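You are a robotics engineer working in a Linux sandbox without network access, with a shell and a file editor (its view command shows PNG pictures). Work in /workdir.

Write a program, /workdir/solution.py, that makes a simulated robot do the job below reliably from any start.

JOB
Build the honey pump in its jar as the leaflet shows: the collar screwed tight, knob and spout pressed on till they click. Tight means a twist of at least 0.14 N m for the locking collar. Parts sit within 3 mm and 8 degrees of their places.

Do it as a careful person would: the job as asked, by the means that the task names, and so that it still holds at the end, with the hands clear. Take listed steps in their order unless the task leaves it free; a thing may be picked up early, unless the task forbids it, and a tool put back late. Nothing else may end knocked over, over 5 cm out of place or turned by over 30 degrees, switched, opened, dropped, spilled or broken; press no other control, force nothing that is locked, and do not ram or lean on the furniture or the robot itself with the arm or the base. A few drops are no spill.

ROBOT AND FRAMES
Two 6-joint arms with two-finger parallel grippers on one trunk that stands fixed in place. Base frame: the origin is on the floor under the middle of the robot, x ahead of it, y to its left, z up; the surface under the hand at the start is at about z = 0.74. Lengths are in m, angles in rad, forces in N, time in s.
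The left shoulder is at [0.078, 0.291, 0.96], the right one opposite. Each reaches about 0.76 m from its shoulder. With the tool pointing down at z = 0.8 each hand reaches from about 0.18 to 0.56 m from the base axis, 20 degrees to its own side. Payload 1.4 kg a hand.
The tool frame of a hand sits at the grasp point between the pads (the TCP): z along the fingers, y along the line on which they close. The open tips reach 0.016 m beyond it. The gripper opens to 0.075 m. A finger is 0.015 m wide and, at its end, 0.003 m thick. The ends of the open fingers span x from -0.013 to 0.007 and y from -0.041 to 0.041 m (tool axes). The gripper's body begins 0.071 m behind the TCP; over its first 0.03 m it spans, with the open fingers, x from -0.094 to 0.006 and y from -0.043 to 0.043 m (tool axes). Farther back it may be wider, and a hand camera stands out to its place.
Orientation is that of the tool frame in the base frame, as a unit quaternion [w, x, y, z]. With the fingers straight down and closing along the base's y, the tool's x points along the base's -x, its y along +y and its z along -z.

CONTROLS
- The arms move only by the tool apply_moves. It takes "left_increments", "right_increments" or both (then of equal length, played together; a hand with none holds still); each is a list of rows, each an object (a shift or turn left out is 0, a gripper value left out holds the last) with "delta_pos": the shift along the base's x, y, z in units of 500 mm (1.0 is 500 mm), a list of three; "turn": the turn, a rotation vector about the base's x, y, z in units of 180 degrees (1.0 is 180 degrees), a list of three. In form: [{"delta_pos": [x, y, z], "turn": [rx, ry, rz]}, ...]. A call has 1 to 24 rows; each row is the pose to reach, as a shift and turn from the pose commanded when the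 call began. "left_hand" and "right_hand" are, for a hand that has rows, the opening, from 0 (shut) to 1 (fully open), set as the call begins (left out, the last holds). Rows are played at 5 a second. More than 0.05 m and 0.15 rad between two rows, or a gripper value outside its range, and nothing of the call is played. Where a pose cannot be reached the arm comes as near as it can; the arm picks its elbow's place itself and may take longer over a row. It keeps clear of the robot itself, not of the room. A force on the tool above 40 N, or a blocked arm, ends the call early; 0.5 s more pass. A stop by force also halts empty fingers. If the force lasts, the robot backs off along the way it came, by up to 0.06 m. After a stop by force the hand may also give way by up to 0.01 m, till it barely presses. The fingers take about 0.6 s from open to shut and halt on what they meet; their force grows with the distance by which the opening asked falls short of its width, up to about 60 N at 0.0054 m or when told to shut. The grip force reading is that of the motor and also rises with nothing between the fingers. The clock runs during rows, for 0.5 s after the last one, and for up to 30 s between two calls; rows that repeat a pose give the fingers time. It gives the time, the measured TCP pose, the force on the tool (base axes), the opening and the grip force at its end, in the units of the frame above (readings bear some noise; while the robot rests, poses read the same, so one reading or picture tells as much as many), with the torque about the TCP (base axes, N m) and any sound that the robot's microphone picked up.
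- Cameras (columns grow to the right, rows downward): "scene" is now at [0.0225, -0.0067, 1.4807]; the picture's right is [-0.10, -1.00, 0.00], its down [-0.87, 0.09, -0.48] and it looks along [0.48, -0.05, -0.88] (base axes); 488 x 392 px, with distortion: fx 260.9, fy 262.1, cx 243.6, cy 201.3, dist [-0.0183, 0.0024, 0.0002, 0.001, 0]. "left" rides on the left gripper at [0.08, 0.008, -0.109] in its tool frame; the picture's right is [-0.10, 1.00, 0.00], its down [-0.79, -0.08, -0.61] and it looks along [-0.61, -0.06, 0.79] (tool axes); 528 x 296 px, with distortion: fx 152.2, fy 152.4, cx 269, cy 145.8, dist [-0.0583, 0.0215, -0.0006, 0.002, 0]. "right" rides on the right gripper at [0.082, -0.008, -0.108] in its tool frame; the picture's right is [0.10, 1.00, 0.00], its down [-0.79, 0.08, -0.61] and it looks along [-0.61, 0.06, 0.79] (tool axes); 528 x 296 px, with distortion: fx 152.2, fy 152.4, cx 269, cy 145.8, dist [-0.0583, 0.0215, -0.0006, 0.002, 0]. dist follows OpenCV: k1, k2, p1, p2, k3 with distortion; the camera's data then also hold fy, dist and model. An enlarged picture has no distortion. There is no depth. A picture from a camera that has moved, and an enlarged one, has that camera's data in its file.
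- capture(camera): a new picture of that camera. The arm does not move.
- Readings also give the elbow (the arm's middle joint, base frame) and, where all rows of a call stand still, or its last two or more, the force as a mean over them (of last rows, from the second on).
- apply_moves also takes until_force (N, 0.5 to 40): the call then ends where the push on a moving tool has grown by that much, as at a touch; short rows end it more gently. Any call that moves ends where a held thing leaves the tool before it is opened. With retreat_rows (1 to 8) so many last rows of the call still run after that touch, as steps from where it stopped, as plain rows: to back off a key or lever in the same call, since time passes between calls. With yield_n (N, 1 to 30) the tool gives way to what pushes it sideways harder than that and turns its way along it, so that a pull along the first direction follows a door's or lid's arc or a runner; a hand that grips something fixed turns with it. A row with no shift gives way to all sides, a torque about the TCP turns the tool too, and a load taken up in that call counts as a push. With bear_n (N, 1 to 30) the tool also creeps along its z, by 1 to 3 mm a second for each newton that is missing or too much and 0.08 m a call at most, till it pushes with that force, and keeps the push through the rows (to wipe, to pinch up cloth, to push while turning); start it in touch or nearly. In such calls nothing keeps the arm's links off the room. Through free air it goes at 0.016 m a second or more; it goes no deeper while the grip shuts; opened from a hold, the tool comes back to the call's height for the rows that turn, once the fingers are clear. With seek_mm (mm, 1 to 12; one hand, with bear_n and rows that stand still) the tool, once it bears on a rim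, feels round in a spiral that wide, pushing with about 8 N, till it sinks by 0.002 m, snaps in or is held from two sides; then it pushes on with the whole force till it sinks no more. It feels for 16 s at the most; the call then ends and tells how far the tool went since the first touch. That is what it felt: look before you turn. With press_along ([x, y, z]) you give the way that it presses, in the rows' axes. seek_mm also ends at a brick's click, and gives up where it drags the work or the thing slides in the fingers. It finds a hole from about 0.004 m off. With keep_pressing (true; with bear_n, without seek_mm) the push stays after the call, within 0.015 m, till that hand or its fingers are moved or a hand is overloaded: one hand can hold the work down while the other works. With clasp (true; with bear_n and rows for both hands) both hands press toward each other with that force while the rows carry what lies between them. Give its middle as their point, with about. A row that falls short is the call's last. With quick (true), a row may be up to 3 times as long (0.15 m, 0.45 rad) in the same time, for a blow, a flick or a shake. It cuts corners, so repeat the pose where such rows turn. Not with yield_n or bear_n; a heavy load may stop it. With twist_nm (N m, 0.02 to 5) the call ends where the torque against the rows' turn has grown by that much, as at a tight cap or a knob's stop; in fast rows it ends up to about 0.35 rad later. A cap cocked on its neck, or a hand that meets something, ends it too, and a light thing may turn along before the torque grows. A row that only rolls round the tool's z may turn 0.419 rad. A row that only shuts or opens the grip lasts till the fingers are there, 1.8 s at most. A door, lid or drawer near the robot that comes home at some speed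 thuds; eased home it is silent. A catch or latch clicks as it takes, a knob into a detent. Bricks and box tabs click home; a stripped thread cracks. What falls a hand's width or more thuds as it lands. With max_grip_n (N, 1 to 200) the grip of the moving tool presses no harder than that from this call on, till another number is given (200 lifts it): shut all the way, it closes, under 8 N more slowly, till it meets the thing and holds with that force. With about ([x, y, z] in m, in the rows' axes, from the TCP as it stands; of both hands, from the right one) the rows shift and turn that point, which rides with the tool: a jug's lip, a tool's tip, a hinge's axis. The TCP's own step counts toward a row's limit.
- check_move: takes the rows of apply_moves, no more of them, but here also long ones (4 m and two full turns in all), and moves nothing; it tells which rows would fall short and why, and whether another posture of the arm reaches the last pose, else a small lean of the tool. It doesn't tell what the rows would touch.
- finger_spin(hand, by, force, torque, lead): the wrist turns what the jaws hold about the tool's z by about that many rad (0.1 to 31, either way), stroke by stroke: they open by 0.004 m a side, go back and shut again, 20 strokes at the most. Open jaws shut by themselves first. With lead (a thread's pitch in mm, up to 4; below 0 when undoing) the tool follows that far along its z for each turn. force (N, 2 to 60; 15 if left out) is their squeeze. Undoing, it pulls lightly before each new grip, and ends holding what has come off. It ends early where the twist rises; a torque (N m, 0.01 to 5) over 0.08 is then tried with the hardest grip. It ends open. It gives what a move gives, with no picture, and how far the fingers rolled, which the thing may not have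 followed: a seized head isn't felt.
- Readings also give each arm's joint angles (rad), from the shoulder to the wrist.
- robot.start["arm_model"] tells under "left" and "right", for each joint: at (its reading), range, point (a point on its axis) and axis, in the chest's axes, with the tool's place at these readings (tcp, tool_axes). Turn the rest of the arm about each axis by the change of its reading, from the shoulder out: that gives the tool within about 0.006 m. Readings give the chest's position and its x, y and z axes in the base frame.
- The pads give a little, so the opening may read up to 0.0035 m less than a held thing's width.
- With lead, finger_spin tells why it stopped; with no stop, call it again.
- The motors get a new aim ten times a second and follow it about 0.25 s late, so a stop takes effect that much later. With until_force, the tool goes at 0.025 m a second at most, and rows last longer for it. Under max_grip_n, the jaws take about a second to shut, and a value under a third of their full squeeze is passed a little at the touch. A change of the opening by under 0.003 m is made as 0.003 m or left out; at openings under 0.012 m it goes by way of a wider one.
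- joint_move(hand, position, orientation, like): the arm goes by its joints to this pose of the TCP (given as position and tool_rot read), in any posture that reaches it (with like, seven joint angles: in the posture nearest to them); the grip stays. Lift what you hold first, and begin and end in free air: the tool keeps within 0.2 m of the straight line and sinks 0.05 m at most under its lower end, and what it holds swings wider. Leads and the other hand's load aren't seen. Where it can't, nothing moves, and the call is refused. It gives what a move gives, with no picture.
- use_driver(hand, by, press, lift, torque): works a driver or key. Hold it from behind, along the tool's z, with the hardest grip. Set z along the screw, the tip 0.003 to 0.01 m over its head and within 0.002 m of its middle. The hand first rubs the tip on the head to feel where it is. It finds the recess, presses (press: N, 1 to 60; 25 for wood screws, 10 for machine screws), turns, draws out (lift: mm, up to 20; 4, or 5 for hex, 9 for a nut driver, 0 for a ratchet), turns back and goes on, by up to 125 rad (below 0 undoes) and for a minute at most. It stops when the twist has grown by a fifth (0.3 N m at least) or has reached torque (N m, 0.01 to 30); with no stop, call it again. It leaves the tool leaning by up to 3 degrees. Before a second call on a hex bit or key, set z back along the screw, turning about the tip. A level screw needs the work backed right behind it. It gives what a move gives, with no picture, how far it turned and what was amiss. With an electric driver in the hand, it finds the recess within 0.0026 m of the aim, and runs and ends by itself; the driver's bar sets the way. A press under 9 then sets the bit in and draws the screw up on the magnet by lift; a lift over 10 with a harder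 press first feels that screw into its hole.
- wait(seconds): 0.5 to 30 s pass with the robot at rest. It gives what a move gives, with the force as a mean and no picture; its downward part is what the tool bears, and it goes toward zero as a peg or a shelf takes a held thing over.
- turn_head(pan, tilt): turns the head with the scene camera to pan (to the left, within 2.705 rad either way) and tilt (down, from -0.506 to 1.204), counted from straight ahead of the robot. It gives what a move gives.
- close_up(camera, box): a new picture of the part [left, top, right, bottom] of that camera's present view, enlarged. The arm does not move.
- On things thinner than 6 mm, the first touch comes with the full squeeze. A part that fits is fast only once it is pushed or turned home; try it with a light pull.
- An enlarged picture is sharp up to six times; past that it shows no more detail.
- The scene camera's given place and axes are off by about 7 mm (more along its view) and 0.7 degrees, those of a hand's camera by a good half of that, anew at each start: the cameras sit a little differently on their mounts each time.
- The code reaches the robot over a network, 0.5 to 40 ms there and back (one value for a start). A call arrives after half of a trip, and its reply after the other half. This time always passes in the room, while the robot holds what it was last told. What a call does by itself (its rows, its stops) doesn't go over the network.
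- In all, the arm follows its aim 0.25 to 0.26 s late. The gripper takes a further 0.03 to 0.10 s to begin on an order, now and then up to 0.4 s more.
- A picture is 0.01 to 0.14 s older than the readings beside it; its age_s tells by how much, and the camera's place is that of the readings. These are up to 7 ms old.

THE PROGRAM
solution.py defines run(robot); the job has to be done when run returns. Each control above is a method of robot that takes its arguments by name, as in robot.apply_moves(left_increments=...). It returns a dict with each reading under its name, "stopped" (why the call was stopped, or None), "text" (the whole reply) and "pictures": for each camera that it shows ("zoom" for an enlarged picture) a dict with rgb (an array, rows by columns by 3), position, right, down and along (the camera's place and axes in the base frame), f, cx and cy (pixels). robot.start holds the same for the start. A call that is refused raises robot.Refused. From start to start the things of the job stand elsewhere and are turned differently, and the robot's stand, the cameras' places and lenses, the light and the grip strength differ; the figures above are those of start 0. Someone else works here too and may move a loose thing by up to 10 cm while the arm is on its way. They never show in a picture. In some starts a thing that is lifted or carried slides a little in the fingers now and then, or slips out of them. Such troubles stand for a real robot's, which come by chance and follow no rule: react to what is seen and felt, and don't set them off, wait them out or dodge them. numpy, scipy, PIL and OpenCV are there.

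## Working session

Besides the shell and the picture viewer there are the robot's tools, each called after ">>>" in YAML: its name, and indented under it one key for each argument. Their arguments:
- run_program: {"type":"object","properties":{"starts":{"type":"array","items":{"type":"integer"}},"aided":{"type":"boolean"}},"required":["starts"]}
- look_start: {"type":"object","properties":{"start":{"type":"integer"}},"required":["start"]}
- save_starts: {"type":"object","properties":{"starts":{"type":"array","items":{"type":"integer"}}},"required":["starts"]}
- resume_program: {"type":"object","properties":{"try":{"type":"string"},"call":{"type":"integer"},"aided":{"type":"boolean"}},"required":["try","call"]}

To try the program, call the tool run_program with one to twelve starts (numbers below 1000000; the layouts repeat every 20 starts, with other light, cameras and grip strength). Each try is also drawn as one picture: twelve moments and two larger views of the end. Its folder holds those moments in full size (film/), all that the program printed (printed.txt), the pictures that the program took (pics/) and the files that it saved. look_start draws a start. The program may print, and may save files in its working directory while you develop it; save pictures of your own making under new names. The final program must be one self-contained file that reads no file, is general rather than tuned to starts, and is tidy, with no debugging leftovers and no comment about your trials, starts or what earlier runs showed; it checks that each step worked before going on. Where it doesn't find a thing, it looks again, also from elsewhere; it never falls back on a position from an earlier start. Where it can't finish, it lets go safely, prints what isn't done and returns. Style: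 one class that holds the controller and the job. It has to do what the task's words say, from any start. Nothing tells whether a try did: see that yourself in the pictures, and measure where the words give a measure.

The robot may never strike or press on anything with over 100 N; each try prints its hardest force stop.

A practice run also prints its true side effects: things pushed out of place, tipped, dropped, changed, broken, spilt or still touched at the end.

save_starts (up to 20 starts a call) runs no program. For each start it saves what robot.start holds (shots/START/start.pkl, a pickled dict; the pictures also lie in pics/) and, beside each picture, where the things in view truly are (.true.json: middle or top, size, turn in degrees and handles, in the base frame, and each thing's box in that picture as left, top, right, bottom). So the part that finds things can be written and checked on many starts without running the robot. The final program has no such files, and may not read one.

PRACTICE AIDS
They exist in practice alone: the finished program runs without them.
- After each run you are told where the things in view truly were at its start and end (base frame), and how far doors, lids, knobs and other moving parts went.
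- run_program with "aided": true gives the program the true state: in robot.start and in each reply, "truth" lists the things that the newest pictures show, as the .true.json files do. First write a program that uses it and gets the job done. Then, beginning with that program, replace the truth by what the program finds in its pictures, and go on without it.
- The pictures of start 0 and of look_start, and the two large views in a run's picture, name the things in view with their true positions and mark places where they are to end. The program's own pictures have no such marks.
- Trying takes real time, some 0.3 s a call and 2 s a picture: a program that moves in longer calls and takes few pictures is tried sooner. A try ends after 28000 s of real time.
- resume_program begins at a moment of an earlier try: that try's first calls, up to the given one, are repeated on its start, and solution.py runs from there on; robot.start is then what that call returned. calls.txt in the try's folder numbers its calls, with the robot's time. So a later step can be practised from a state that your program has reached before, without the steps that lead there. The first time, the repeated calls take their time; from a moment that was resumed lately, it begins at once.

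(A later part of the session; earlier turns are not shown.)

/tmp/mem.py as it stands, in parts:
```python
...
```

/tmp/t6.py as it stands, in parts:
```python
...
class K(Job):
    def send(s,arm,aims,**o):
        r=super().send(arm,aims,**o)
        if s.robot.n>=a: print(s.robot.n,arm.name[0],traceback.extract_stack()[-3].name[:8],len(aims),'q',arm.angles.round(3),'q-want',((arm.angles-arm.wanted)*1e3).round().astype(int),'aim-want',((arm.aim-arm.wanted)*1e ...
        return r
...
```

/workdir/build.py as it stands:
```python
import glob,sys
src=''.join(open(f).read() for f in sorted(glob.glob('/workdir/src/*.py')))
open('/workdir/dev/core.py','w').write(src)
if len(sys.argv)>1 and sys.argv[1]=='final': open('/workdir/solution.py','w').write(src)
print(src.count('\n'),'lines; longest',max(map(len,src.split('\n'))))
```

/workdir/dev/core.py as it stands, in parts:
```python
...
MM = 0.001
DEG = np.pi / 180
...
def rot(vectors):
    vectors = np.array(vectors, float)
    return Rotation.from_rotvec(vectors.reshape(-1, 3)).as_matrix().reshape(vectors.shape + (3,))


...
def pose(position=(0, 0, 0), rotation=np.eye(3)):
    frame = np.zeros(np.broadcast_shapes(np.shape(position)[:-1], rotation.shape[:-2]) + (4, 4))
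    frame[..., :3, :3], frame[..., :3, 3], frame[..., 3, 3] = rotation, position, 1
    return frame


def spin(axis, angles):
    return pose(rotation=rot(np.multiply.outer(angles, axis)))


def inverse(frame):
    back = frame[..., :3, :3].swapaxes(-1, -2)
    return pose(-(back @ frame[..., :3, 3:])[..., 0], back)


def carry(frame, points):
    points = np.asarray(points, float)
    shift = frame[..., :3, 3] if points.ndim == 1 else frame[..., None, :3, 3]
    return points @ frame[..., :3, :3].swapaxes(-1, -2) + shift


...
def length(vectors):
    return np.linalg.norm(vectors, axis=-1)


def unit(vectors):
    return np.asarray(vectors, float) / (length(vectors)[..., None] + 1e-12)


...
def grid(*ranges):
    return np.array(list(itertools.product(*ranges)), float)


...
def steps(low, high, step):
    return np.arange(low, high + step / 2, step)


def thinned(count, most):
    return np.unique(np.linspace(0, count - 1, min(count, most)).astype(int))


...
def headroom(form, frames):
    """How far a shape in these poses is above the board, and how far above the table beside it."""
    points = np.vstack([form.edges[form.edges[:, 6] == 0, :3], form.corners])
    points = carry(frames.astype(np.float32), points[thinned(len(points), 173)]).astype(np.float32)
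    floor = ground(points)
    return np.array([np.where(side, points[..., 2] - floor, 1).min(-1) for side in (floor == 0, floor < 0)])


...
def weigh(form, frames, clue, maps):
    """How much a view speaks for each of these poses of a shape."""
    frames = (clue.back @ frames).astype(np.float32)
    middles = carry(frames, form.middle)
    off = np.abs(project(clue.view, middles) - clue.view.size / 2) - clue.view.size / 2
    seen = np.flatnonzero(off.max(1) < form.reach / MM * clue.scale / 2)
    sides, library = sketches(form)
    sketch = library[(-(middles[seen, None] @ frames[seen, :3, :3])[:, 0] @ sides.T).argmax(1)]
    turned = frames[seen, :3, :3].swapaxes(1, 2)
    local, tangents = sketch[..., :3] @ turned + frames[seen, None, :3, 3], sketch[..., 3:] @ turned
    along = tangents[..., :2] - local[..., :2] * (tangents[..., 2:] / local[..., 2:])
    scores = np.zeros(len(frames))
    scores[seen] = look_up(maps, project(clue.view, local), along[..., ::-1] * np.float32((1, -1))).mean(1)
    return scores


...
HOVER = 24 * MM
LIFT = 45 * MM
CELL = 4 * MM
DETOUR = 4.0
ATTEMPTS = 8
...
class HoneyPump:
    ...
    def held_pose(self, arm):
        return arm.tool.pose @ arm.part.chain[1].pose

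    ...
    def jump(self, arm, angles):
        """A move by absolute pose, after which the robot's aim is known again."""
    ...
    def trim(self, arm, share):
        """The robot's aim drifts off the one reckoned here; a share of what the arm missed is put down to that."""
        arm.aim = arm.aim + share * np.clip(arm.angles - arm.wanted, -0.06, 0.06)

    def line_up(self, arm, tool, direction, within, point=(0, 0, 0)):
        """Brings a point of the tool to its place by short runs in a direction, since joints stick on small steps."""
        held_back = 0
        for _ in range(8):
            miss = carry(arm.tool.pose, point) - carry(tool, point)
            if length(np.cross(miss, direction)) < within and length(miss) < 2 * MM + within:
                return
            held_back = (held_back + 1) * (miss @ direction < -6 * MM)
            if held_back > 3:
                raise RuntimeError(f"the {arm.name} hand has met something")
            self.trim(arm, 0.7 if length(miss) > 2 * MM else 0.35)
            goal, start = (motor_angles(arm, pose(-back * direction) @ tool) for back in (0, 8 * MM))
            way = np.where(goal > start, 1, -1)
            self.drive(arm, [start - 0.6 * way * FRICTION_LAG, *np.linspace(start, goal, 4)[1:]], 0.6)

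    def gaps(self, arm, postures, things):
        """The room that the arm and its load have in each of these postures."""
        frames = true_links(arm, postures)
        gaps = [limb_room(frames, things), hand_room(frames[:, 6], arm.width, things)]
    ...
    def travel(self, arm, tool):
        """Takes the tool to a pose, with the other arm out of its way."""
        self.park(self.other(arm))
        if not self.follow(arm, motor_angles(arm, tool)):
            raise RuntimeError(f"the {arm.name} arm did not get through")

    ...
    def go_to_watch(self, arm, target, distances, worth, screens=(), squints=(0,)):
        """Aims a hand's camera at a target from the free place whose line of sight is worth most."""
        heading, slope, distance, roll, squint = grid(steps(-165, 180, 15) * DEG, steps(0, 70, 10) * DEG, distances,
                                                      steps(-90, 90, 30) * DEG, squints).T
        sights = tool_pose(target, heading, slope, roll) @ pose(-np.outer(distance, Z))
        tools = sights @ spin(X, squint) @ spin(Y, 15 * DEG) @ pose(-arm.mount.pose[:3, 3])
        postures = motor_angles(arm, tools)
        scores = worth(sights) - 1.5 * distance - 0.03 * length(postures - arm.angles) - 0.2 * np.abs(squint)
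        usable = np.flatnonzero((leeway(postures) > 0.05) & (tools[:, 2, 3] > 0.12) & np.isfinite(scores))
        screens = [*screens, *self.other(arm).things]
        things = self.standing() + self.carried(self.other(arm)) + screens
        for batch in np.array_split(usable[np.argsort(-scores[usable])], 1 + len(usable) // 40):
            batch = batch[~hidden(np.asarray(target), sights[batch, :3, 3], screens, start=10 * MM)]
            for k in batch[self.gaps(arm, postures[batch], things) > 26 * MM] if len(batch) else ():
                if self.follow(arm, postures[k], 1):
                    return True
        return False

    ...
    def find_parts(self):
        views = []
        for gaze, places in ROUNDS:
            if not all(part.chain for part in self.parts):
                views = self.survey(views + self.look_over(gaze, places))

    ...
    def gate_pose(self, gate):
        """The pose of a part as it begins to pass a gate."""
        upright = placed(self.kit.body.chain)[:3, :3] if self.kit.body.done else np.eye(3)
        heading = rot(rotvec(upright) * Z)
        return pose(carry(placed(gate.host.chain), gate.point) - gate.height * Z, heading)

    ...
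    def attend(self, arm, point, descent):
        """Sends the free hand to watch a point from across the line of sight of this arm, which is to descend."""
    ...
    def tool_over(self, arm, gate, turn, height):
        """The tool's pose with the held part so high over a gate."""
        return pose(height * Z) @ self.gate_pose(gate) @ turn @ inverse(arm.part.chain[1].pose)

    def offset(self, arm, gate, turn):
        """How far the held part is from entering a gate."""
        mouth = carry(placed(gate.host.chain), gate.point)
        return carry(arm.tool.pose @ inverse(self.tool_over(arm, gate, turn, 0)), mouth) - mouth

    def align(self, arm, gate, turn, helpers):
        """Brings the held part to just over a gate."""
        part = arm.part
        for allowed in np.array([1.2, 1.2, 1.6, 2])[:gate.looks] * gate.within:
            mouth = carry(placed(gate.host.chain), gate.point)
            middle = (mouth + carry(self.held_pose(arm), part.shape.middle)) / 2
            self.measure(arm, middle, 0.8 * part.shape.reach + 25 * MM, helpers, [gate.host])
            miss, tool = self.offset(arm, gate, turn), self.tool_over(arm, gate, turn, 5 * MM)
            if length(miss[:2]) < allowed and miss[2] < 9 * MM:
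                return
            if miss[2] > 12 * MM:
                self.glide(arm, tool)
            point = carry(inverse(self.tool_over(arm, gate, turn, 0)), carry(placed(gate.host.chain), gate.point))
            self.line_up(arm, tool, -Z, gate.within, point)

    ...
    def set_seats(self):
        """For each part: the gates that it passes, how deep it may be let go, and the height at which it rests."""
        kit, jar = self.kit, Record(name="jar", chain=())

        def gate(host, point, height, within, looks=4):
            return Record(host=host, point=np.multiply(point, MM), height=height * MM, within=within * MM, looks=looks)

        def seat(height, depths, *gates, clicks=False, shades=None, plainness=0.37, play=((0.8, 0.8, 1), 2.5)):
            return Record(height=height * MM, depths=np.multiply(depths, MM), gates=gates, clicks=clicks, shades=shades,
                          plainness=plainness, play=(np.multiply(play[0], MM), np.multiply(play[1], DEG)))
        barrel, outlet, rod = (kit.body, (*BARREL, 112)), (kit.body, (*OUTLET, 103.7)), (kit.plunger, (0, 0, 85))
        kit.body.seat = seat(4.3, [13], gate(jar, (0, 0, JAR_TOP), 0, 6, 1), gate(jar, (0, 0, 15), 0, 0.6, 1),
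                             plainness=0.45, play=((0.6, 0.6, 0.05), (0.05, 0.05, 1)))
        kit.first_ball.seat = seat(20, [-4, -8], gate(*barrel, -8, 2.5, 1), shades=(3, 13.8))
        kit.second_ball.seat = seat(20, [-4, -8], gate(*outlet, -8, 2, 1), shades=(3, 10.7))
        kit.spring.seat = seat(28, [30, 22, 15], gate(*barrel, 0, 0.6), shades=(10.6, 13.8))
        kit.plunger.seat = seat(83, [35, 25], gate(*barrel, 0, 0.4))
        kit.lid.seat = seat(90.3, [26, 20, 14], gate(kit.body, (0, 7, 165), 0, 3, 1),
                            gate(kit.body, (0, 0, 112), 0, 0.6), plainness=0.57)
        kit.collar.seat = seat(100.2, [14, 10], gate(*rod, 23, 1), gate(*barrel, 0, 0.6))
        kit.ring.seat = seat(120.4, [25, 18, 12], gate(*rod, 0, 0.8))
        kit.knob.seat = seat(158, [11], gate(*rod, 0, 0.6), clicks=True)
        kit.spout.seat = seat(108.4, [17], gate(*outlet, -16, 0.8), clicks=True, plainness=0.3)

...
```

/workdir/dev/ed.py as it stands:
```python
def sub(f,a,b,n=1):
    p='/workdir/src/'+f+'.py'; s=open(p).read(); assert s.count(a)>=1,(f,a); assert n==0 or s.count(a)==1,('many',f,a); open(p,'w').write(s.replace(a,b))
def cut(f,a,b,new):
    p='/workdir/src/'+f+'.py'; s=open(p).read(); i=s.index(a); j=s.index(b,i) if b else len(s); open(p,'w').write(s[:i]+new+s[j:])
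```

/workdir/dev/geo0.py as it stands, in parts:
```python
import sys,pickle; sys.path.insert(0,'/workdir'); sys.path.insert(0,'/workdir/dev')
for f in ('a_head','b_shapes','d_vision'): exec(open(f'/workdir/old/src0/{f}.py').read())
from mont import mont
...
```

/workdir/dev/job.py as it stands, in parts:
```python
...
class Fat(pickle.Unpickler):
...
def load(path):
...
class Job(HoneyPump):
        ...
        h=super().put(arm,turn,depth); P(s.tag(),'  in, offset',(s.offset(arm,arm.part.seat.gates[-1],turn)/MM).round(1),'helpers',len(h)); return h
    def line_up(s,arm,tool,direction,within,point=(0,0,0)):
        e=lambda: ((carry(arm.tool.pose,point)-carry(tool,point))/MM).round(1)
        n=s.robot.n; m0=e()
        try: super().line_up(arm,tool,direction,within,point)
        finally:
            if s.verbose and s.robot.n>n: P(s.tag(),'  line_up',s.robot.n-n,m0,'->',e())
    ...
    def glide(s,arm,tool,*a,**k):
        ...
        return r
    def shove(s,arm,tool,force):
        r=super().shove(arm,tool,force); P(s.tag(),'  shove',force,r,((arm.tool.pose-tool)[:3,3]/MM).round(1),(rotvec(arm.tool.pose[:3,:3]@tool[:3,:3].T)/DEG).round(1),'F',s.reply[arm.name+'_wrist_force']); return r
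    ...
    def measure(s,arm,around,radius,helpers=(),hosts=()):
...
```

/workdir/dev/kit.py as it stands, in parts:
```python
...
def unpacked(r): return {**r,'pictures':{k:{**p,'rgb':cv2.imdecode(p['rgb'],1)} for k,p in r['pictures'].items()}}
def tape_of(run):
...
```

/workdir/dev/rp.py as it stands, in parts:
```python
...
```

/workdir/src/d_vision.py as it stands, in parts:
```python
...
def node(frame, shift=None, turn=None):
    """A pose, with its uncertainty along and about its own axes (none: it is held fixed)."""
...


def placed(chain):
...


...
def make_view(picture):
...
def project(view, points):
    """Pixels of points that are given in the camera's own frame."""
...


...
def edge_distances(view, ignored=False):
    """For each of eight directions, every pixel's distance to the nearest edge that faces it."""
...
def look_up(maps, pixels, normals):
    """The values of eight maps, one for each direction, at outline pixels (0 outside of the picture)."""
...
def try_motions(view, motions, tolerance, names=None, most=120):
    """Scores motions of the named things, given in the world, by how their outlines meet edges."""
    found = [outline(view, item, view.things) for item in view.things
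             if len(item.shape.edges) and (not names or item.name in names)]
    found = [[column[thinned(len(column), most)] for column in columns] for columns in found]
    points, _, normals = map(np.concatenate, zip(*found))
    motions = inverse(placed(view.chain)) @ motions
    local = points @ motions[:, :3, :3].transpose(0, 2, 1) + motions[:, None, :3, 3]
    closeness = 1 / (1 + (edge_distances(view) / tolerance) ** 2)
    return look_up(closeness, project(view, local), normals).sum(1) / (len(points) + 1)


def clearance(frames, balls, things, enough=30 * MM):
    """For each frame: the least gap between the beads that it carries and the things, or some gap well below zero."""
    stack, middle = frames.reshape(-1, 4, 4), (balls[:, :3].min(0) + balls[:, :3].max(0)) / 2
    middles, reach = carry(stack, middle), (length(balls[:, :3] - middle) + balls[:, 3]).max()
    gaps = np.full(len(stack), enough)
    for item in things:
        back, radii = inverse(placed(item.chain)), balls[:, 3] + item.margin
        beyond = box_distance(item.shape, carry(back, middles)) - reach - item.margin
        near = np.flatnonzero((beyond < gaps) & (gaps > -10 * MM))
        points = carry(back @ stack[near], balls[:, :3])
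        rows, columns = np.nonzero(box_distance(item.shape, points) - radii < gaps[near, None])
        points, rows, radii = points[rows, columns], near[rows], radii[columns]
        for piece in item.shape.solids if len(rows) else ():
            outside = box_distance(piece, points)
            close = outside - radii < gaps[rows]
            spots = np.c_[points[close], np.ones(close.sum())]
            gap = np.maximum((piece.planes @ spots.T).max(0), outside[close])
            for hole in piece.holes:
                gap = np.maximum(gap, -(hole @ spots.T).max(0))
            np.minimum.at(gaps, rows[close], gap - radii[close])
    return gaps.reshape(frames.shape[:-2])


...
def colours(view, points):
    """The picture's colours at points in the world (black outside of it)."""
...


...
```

View /tmp/a.png

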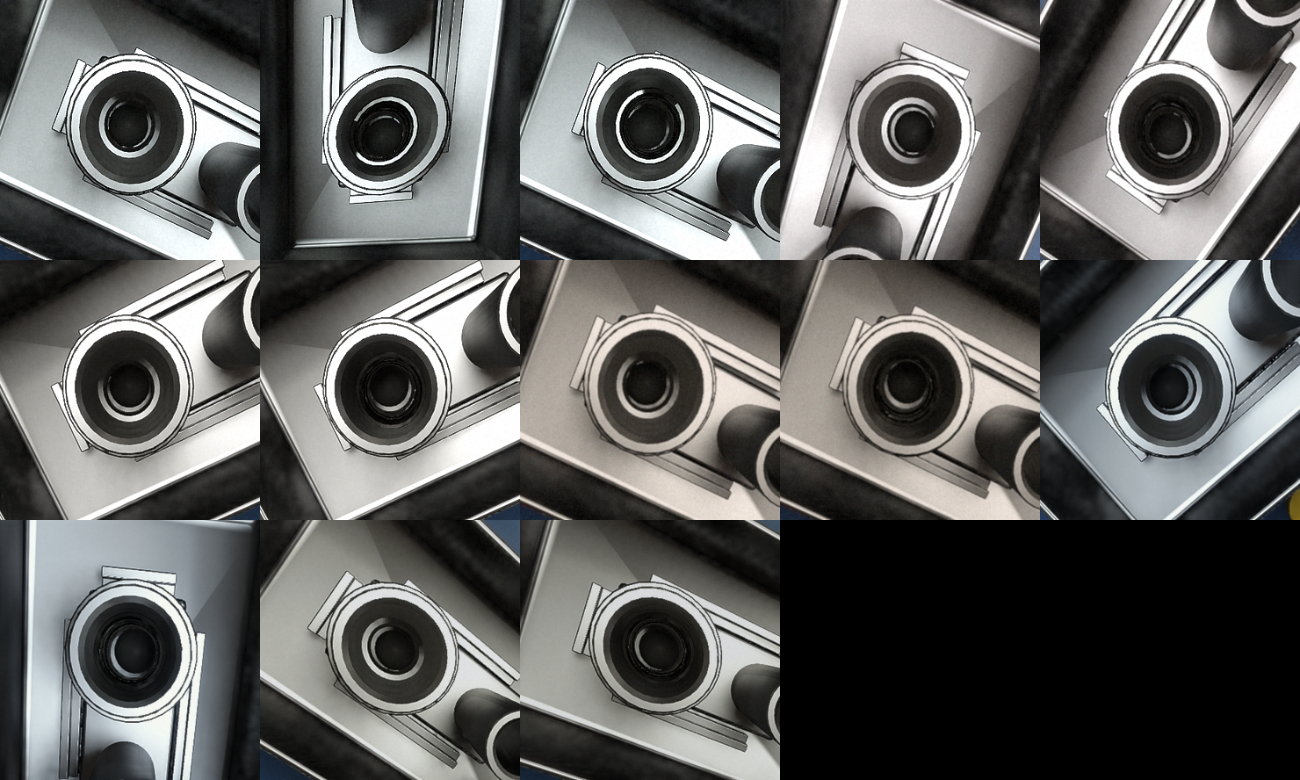

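```bash
cd /workdir && cp -r src old/src_067 && cat > /tmp/e8.py <<'E'
import sys; sys.path.insert(0,'/workdir/dev')
from ed import sub,cut
# spring peer
sub('l_job','shades=(10.6, 13.8)','shades=(10.2, 13.8)')
# memory
sub('a_head','''def thinned(count, most):''','''def batches(stack, size):
    return np.array_split(stack, 1 + len(stack) // size)


def thinned(count, most):''')
cut('d_vision','''    motions = inverse(placed(view.chain)) @ motions
''','''def clearance(''','''    closeness = 1 / (1 + (edge_distances(view) / tolerance) ** 2)
    return np.concatenate([look_up(closeness, project(view, carry(batch, points)), normals).sum(1) / (len(points) + 1)
                           for batch in batches(inverse(placed(view.chain)) @ motions, 500)])


''')
sub('d_wfind','''    points = np.vstack([form.edges[form.edges[:, 6] == 0, :3], form.corners])
    points = carry(frames.astype''','''    if frames.ndim > 2 and len(frames) > 2000:
        return np.hstack([headroom(form, batch) for batch in batches(frames, 2000)])
    points = np.vstack([form.edges[form.edges[:, 6] == 0, :3], form.corners])
    points = carry(frames.astype''')
sub('d_wfind','''    frames = (clue.back @ frames).astype(np.float32)
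''','''    if len(frames) > 5000:
        return np.concatenate([weigh(form, batch, clue, maps) for batch in batches(frames, 5000)])
    frames = (clue.back @ frames).astype(np.float32)
''')
sub('h_look','np.array_split(usable[np.argsort(-scores[usable])], 1 + len(usable) // 40)','batches(usable[np.argsort(-scores[usable])], 40)')
# line_up
cut('g_control','''    def line_up(''','''            goal, start =''','''    def line_up(self, arm, tool, direction, within, point=(0, 0, 0)):
        """Brings a point of the tool to its place by short runs in a direction, since joints stick on small steps.

        A hand that stays short of its place has met something, and eases off.
        """
        held_back, miss = 0, np.zeros(3)
        for _ in range(8):
            before, miss = miss, carry(arm.tool.pose, point) - carry(tool, point)
            if length(np.cross(miss, direction)) < within and length(miss) < 2 * MM + within:
                return
            held_back = (held_back + 1) * (miss @ direction < -3 * MM)
            if held_back > 3:
                self.jump(arm, arm.angles)
                if length(miss) < 8 * MM:
                    return
                raise RuntimeError(f"the {arm.name} hand has met something")
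            self.trim(arm, 0.7 if length(miss) > 2 * MM and miss @ before >= 0 else 0.35)
''')
# put
cut('k_handle','''    def align(''','''    def shove(''','''    def sight(self, arm, gate, helpers):
        """Measures the held part and the gate that it is at."""
        mouth, form = carry(placed(gate.host.chain), gate.point), arm.part.shape
        middle = (mouth + carry(self.held_pose(arm), form.middle)) / 2
        self.measure(arm, middle, 0.8 * form.reach + 25 * MM, helpers, [gate.host])

    def align(self, arm, gate, turn, helpers):
        """Brings the held part to just over a gate."""
        for allowed in np.array([1.2, 1.2, 1.6, 2])[:gate.looks] * gate.within:
            self.sight(arm, gate, helpers)
            miss, tool = self.offset(arm, gate, turn), self.tool_over(arm, gate, turn, 5 * MM)
            if length(miss[:2]) < allowed and miss[2] < 9 * MM:
                return
            if miss[2] > 12 * MM:
                self.glide(arm, tool)
            point = carry(inverse(self.tool_over(arm, gate, turn, 0)), carry(placed(gate.host.chain), gate.point))
            self.line_up(arm, tool, -Z, gate.within, point)

    def lower(self, arm, gate, turn, depth, helpers, play):
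        """Lowers the held part so deep into a gate; tells whether it got there, within some play to the side.

        A part that is held up feels round for its way in, and is measured anew, as it may have turned in the fingers.
        """
        def entered():
            miss = self.offset(arm, gate, turn)
            return miss[2] + depth < max(5.5 * MM, 0.4 * depth) and length(miss[:2]) < play + gate.within
        self.glide(arm, self.tool_over(arm, gate, turn, -depth), 0.06 if depth <= ENTRY else 0.15)
        if not entered():
            self.send(arm, [arm.aim] * 2, bear_n=5, seek_mm=4, press_along=[0, 0, -1])
            self.sight(arm, gate, helpers)
        return entered()

    def put(self, arm, turn, depth):
        """Lowers the held part through the gates of its seat, watched by the other hand."""
        gates = arm.part.seat.gates
        self.travel(arm, self.tool_over(arm, gates[0], turn, HOVER))
        descent = self.held_pose(arm)[2, 3] - self.gate_pose(gates[-1])[2, 3] + depth
        helpers = self.attend(arm, carry(placed(gates[-1].host.chain), gates[-1].point).clip((-1, -1, 0.1)), descent)
        for gate in gates:
            retreat = self.offset(arm, gate, turn)[2] if gate is not gates[0] else 0
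            for failures, play in enumerate(np.array([3, 4, 6, 9]) * MM):
                self.align(arm, gate, turn, helpers)
                if self.lower(arm, gate, turn, min(depth, ENTRY), helpers, play) and (
                        gate is not gates[-1] or depth <= ENTRY
                        or self.lower(arm, gate, turn, depth, helpers, play) or failures > 1):
                    break
                self.glide(arm, self.tool_over(arm, gate, turn, max(retreat, 12 * MM)))
            else:
                raise RuntimeError(f"the {arm.part.name} did not go in")
        return helpers

''')
sub('f_grips','''LIFT = 45 * MM
''','''LIFT = 45 * MM
ENTRY = 9 * MM
''')
E
python3 /tmp/e8.py && python3 build.py; cat /tmp/mem.py; cat /tmp/leaf.py
```

```text
2163 lines; longest 120
import sys,resource; sys.path.insert(0,'/workdir/dev')
rss=lambda: resource.getrusage(0).ru_maxrss//1000
import numpy,cv2,scipy.spatial; print('libs',rss())
from rp import *
print('import',rss())
top=[rss()]
def wrap(o,n):
    f=getattr(o,n)
    def g(*a,**k):
        r=f(*a,**k)
        return r
    setattr(o,n,g)
for n in 'clearance try_motions weigh headroom clues links joint_angles kit_parts likely_poses board_guesses hidden make_view steadiness fitting'.split(): wrap(core,n)
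for n in 'hold_costs go_to_watch detours plan_pick plan_drag plan_strokes free_spots survey measure'.split(): wrap(core.HoneyPump,n)
job.save_state=lambda *a: None
class K(Job):
    def shot(s,*a,**k): pass
J=replay(sys.argv[1],K,last=int(sys.argv[2]))
import sys; sys.path.insert(0,'/workdir/dev')
from job import *
cases=pickle.load(open('/tmp/gcases.pkl','rb')); out=[]
for L in range(20):
    name,pic,ref,a=max([c for c in cases if c[0].isdigit() and int(c[0])%20==L],key=lambda c:c[3])
    v=make_view(pic); xs,ys=steps(.42,-.06,-.0025),steps(.42,-.5,-.0025)
    im=colours(v,grid(xs,ys,[-.014]).reshape(len(xs),len(ys),3)+ref)[:,:,::-1].copy()
    px=lambda x,y:(int((420-y)/2.5),int((420-x)/2.5))
    cv2.rectangle(im,px(185,-170),px(400,215),(0,0,255),1); cv2.rectangle(im,px(110,-270),px(-170,270),(255,0,255),1)
    cv2.putText(im,name,(3,16),0,.55,(0,255,255),2); out.append(im)
cv2.imwrite('/tmp/a.png',np.vstack([np.hstack(out[k:k+4]) for k in range(0,20,4)]))
```

```bash
cd /workdir && export OMP_NUM_THREADS=1 OPENBLAS_NUM_THREADS=1 && cat > /tmp/lf1.py <<'E'
import sys; sys.path.insert(0,'/workdir/dev')
from job import *
cases=pickle.load(open('/tmp/gcases.pkl','rb')); out=[]
for L in range(20):
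    name,pic,ref,a=max([c for c in cases if c[0].isdigit() and int(c[0])%20==L],key=lambda c:c[3])
    im=pic['rgb'][:,:,::-1].copy(); cv2.putText(im,name,(3,16),0,.55,(0,255,255),2); out.append(cv2.resize(im[:300],(390,240)))
cv2.imwrite('/tmp/a.png',np.vstack([np.hstack(out[k:k+4]) for k in range(0,20,4)]))
E
python3 /tmp/lf1.py; python3 - <<'E'
import json,glob
for f in sorted(glob.glob('/workdir/shots/[0-9]/pics/*scene.true.json'))[:3]:
    print([(t['name'],t.get('centre'),t.get('size')) for t in json.load(open(f))['things']])
E
```

```text
[('pump body', [0.565, 0.084, 0.81], [0.082, 0.038, 0.112]), ('valve ball', [0.34, 0.17, 0.768], [0.016, 0.016, 0.016]), ('valve ball', [0.34, 0.08, 0.768], [0.016, 0.016, 0.016]), ('pump spring', [0.398, 0.25, 0.767], [0.022, 0.021, 0.055]), ('pump plunger', [0.459, 0.147, 0.796], [0.023, 0.023, 0.085]), ('jar lid', [0.53, -0.26, 0.768], [0.15, 0.096, 0.028]), ('portion ring', [0.316, -0.119, 0.759], [0.024, 0.023, 0.011]), ('locking collar', [0.426, -0.319, 0.761], [0.043, 0.043, 0.026]), ('pump spout', [0.281, 0.003, 0.757], [0.025, 0.099, 0.06]), ('honey jar', [0.465, -0.035, 0.799], [0.15, 0.096, 0.09]), ('pump board', [0.435, -0.035, 0.77], [0.54, 0.28, 0.06])]
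[('pump body', [0.669, 0.083, 0.81], [0.082, 0.038, 0.112]), ('valve ball', [0.44, 0.12, 0.768], [0.016, 0.016, 0.016]), ('valve ball', [0.44, 0.03, 0.768], [0.016, 0.016, 0.016]), ('pump spring', [0.477, 0.053, 0.781], [0.022, 0.021, 0.055]), ('pump plunger', [0.496, 0.197, 0.782], [0.023, 0.023, 0.085]), ('jar lid', [0.547, -0.312, 0.768], [0.15, 0.096, 0.028]), ('portion ring', [0.381, -0.305, 0.745], [0.024, 0.023, 0.011]), ('locking collar', [0.45, -0.331, 0.767], [0.043, 0.043, 0.026]), ('pump knob', [0.385, -0.04, 0.761], [0.038, 0.038, 0.024]), ('pump spout', [0.392, -0.21, 0.766], [0.025, 0.099, 0.06]), ('honey jar', [0.565, -0.085, 0.799], [0.15, 0.096, 0.09]), ('pump board', [0.535, -0.085, 0.77], [0.54, 0.28, 0.06])]
[('pump body', [0.559, 0.221, 0.81], [0.082, 0.038, 0.112]), ('valve ball', [0.44, 0.22, 0.768], [0.016, 0.016, 0.016]), ('valve ball', [0.44, 0.13, 0.768], [0.016, 0.016, 0.016]), ('pump spring', [0.705, 0.209, 0.751], [0.022, 0.021, 0.055]), ('pump plunger', [0.403, 0.265, 0.796], [0.023, 0.023, 0.085]), ('jar lid', [0.639, -0.198, 0.768], [0.15, 0.096, 0.028]), ('portion ring', [0.524, -0.216, 0.759], [0.024, 0.023, 0.011]), ('locking collar', [0.705, -0.007, 0.753], [0.043, 0.043, 0.026]), ('pump knob', [0.385, 0.033, 0.761], [0.038, 0.038, 0.024]), ('pump spout', [0.471, 0.006, 0.766], [0.025, 0.099, 0.06]), ('pump board', [0.535, 0.015, 0.77], [0.54, 0.28, 0.06]), ('honey jar', [0.565, 0.015, 0.799], [0.15, 0.096, 0.09])]
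```

View /tmp/a.png

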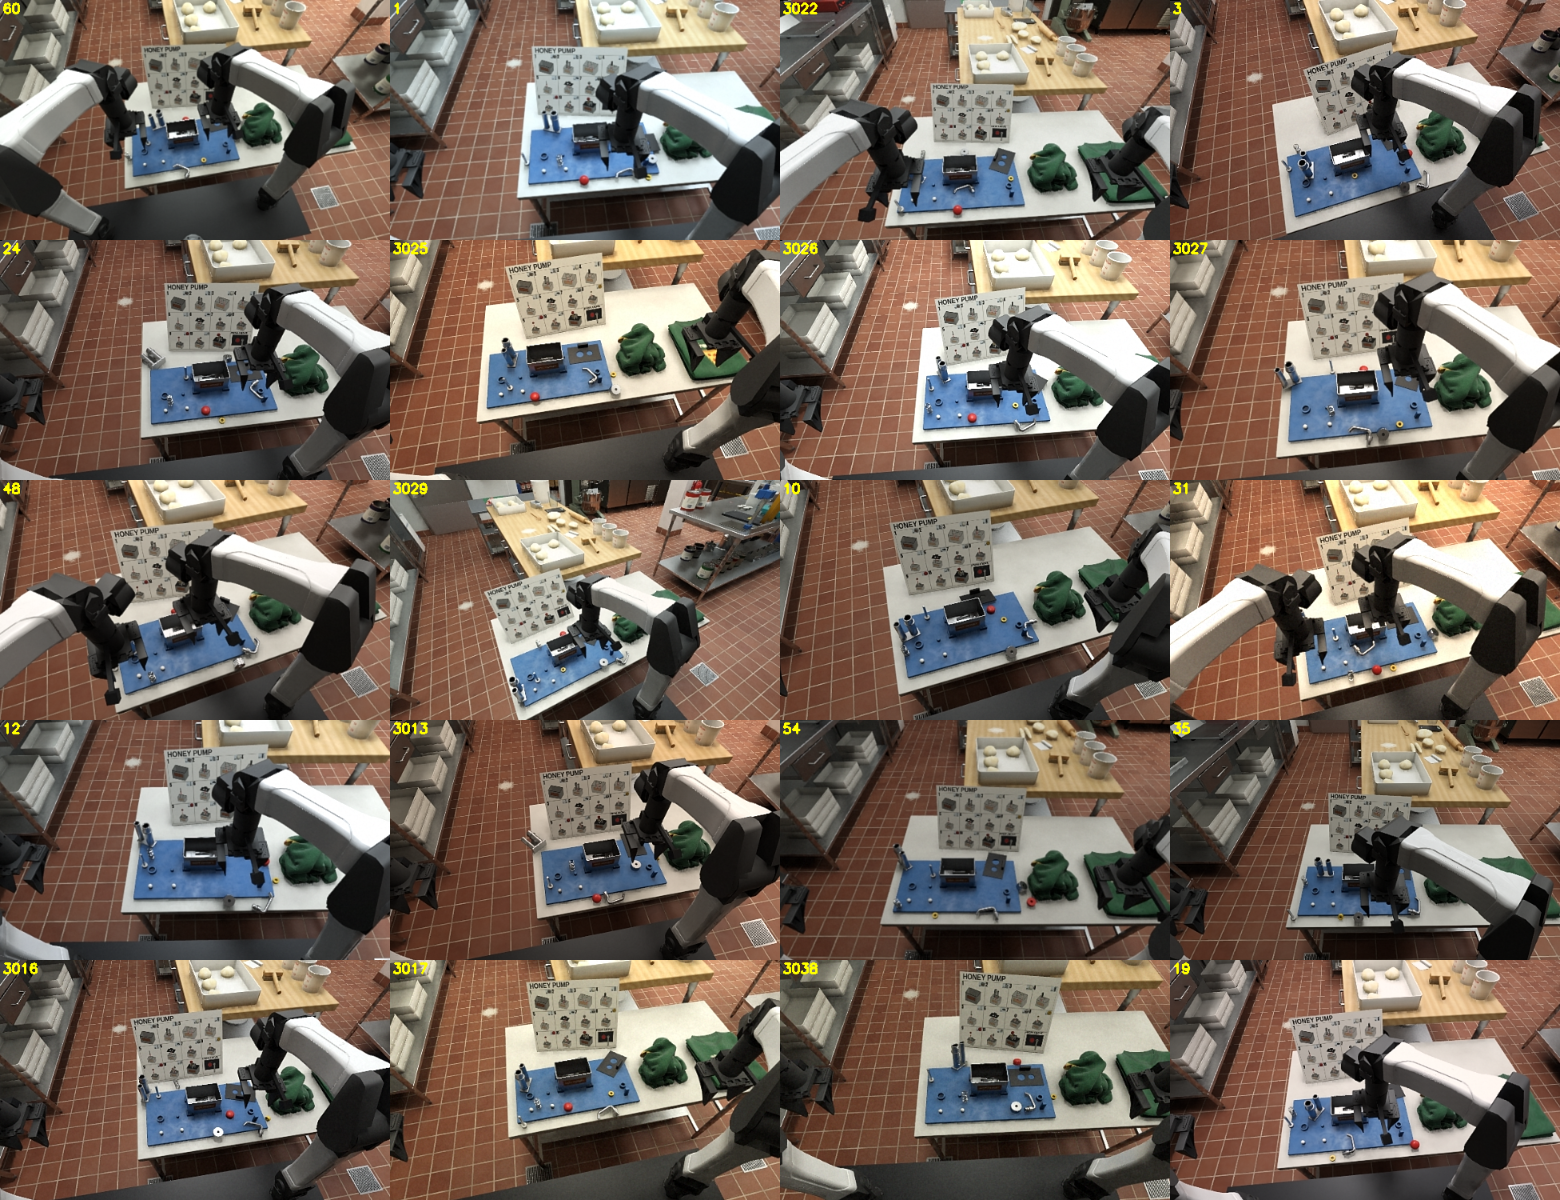

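```bash
cd /workdir && export OMP_NUM_THREADS=1 OPENBLAS_NUM_THREADS=1 && cat > /tmp/lf2.py <<'E'
import sys; sys.path.insert(0,'/workdir/dev')
from job import *
import itertools
OUT=[]
for d in sorted(glob.glob('/workdir/runs/0[56]*/find_parts.pkl')):
    run=d.split('/')[3]
    if not os.path.exists(f'/workdir/runs/{run}/tape.pkl'): continue
    try:
        J,n=Fat(open(d,'rb')).load()
    except Exception as e: print(run,e); continue
    pic=None
    for k,(name,kw,r) in enumerate(tape_of(run)):
        if k>n: break
        if name=='capture' and kw['camera']=='scene': pic=unpacked(r)['pictures']['scene']
    if pic is None: continue
    OUT.append((run,pic,placed(J.scene.chain)))
print(len(OUT),sorted({int(r.split('start')[1].split('_')[0])%20 for r,_,_ in OUT}))
pickle.dump(OUT,open('/tmp/lcases.pkl','wb'))
E
python3 /tmp/lf2.py
```

```text
40 [0, 1, 2, 3, 4, 5, 6, 11, 13, 14, 15, 17, 18, 19]
```

```bash
cd /workdir && export OMP_NUM_THREADS=1 OPENBLAS_NUM_THREADS=1 && cat > /tmp/lf3.py <<'E'
import sys; sys.path.insert(0,'/workdir/dev')
from job import *
from scipy.optimize import minimize
C=pickle.load(open('/tmp/lcases.pkl','rb')); ims=[]
def corners(p):
    x,y,yaw,W,H,lean=p
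    F=pose((x*MM,y*MM,-.014),rot(yaw*DEG*Z))@spin(Y,lean*DEG)
    return F,carry(F,np.array([(0,W/2,0),(0,W/2,H),(0,-W/2,H),(0,-W/2,0)])*MM)
def score(p,v,D,tol):
    c=project(v,carry(inverse(placed(v.chain)),corners(p)[1])); s=0
    for a,b in zip(c,np.roll(c,-1,0)):
        q=np.linspace(a,b,40).astype(np.float32); n=unit((b-a)[::-1]*(1,-1)); k=int(np.round(np.arctan2(n[1],n[0])*8/np.pi))%8
        d=cv2.remap(D[k],q[None],None,cv2.INTER_LINEAR,borderValue=50); s+=(1/(1+(d/tol)**2)).mean()
    return s/4
seen=set()
for run,pic,cam in C:
    L=int(run.split('start')[1].split('_')[0])%20
    if L in seen: continue
    seen.add(L)
    v=make_view(pic); v.chain=node(cam),; D=edge_distances(v)
    G=grid(steps(170,290,10),steps(-200,100,10),steps(-12,12,4),[435],[330],[17])
    S=[score(g,v,D,3) for g in G]; best=None
    for g in G[np.argsort(S)[-3:]]:
        p=g
        for tol in 4,2,1: p=minimize(lambda p:-score(p,v,D,tol),p,method='Nelder-Mead',options=dict(initial_simplex=p+np.vstack([np.zeros(6),np.diag([8,8,2,10,25,3])]),maxfev=400)).x
        if best is None or score(p,v,D,1)>best[0]: best=score(p,v,D,1),p
    print(run,L,'%.2f'%best[0],best[1].round(1),flush=True)
    F,_=corners(best[1]); zs,ys=steps(370,-20,-1.25),steps(250,-250,-1.25)
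    im=colours(v,carry(F,grid([0],ys,zs)*MM).reshape(len(ys),len(zs),3).swapaxes(0,1))[:,:,::-1].copy(); cv2.putText(im,run,(3,16),0,.55,(0,255,255),2); ims.append(im)
ims+=[ims[0]*0]*(-len(ims)%4)
cv2.imwrite('/tmp/a.png',np.vstack([np.hstack(ims[k:k+4]) for k in range(0,len(ims),4)]))
E
python3 /tmp/lf3.py
```

```text
055_start65 5 0.72 [ 228.8 -113.3    4.5  429.6  296.6   27.6]
058_start22 2 0.68 [228.  -66.   -4.8 421.6 355.4  27.6]
058_start26 6 0.63 [211.4 -42.3   9.8 426.1 347.3  29.9]
058_start37 17 0.78 [214.8 -57.1  -8.1 420.9 306.5  26.9]
059_start103 3 0.76 [ 215.6 -143.8   10.5  426.   307.2   29.2]
059_start104 4 0.65 [209.  -12.3  -7.9 467.1 308.4  30. ]
059_start111 11 0.79 [ 212.  -104.3    5.2  423.4  307.9   29. ]
059_start113 13 0.81 [184.8  -1.2   0.3 422.4 307.7  29.2]
059_start115 15 0.81 [215.4 -43.4  -5.1 420.2 307.1  26.4]
059_start118 18 0.62 [218.8 -85.6  -8.5 418.9 362.5  26.2]
059_start119 19 0.78 [253.3  11.3   4.5 429.4 297.8  27.9]
060_start100 0 0.76 [225.7 -60.3  -6.1 422.4 307.4  28. ]
060_start101 1 0.81 [190.9  36.2  -7.8 418.9 308.2  27. ]
066_start3034 14 0.63 [192.4 -79.4  -2.1 390.2 302.2  26.9]
```

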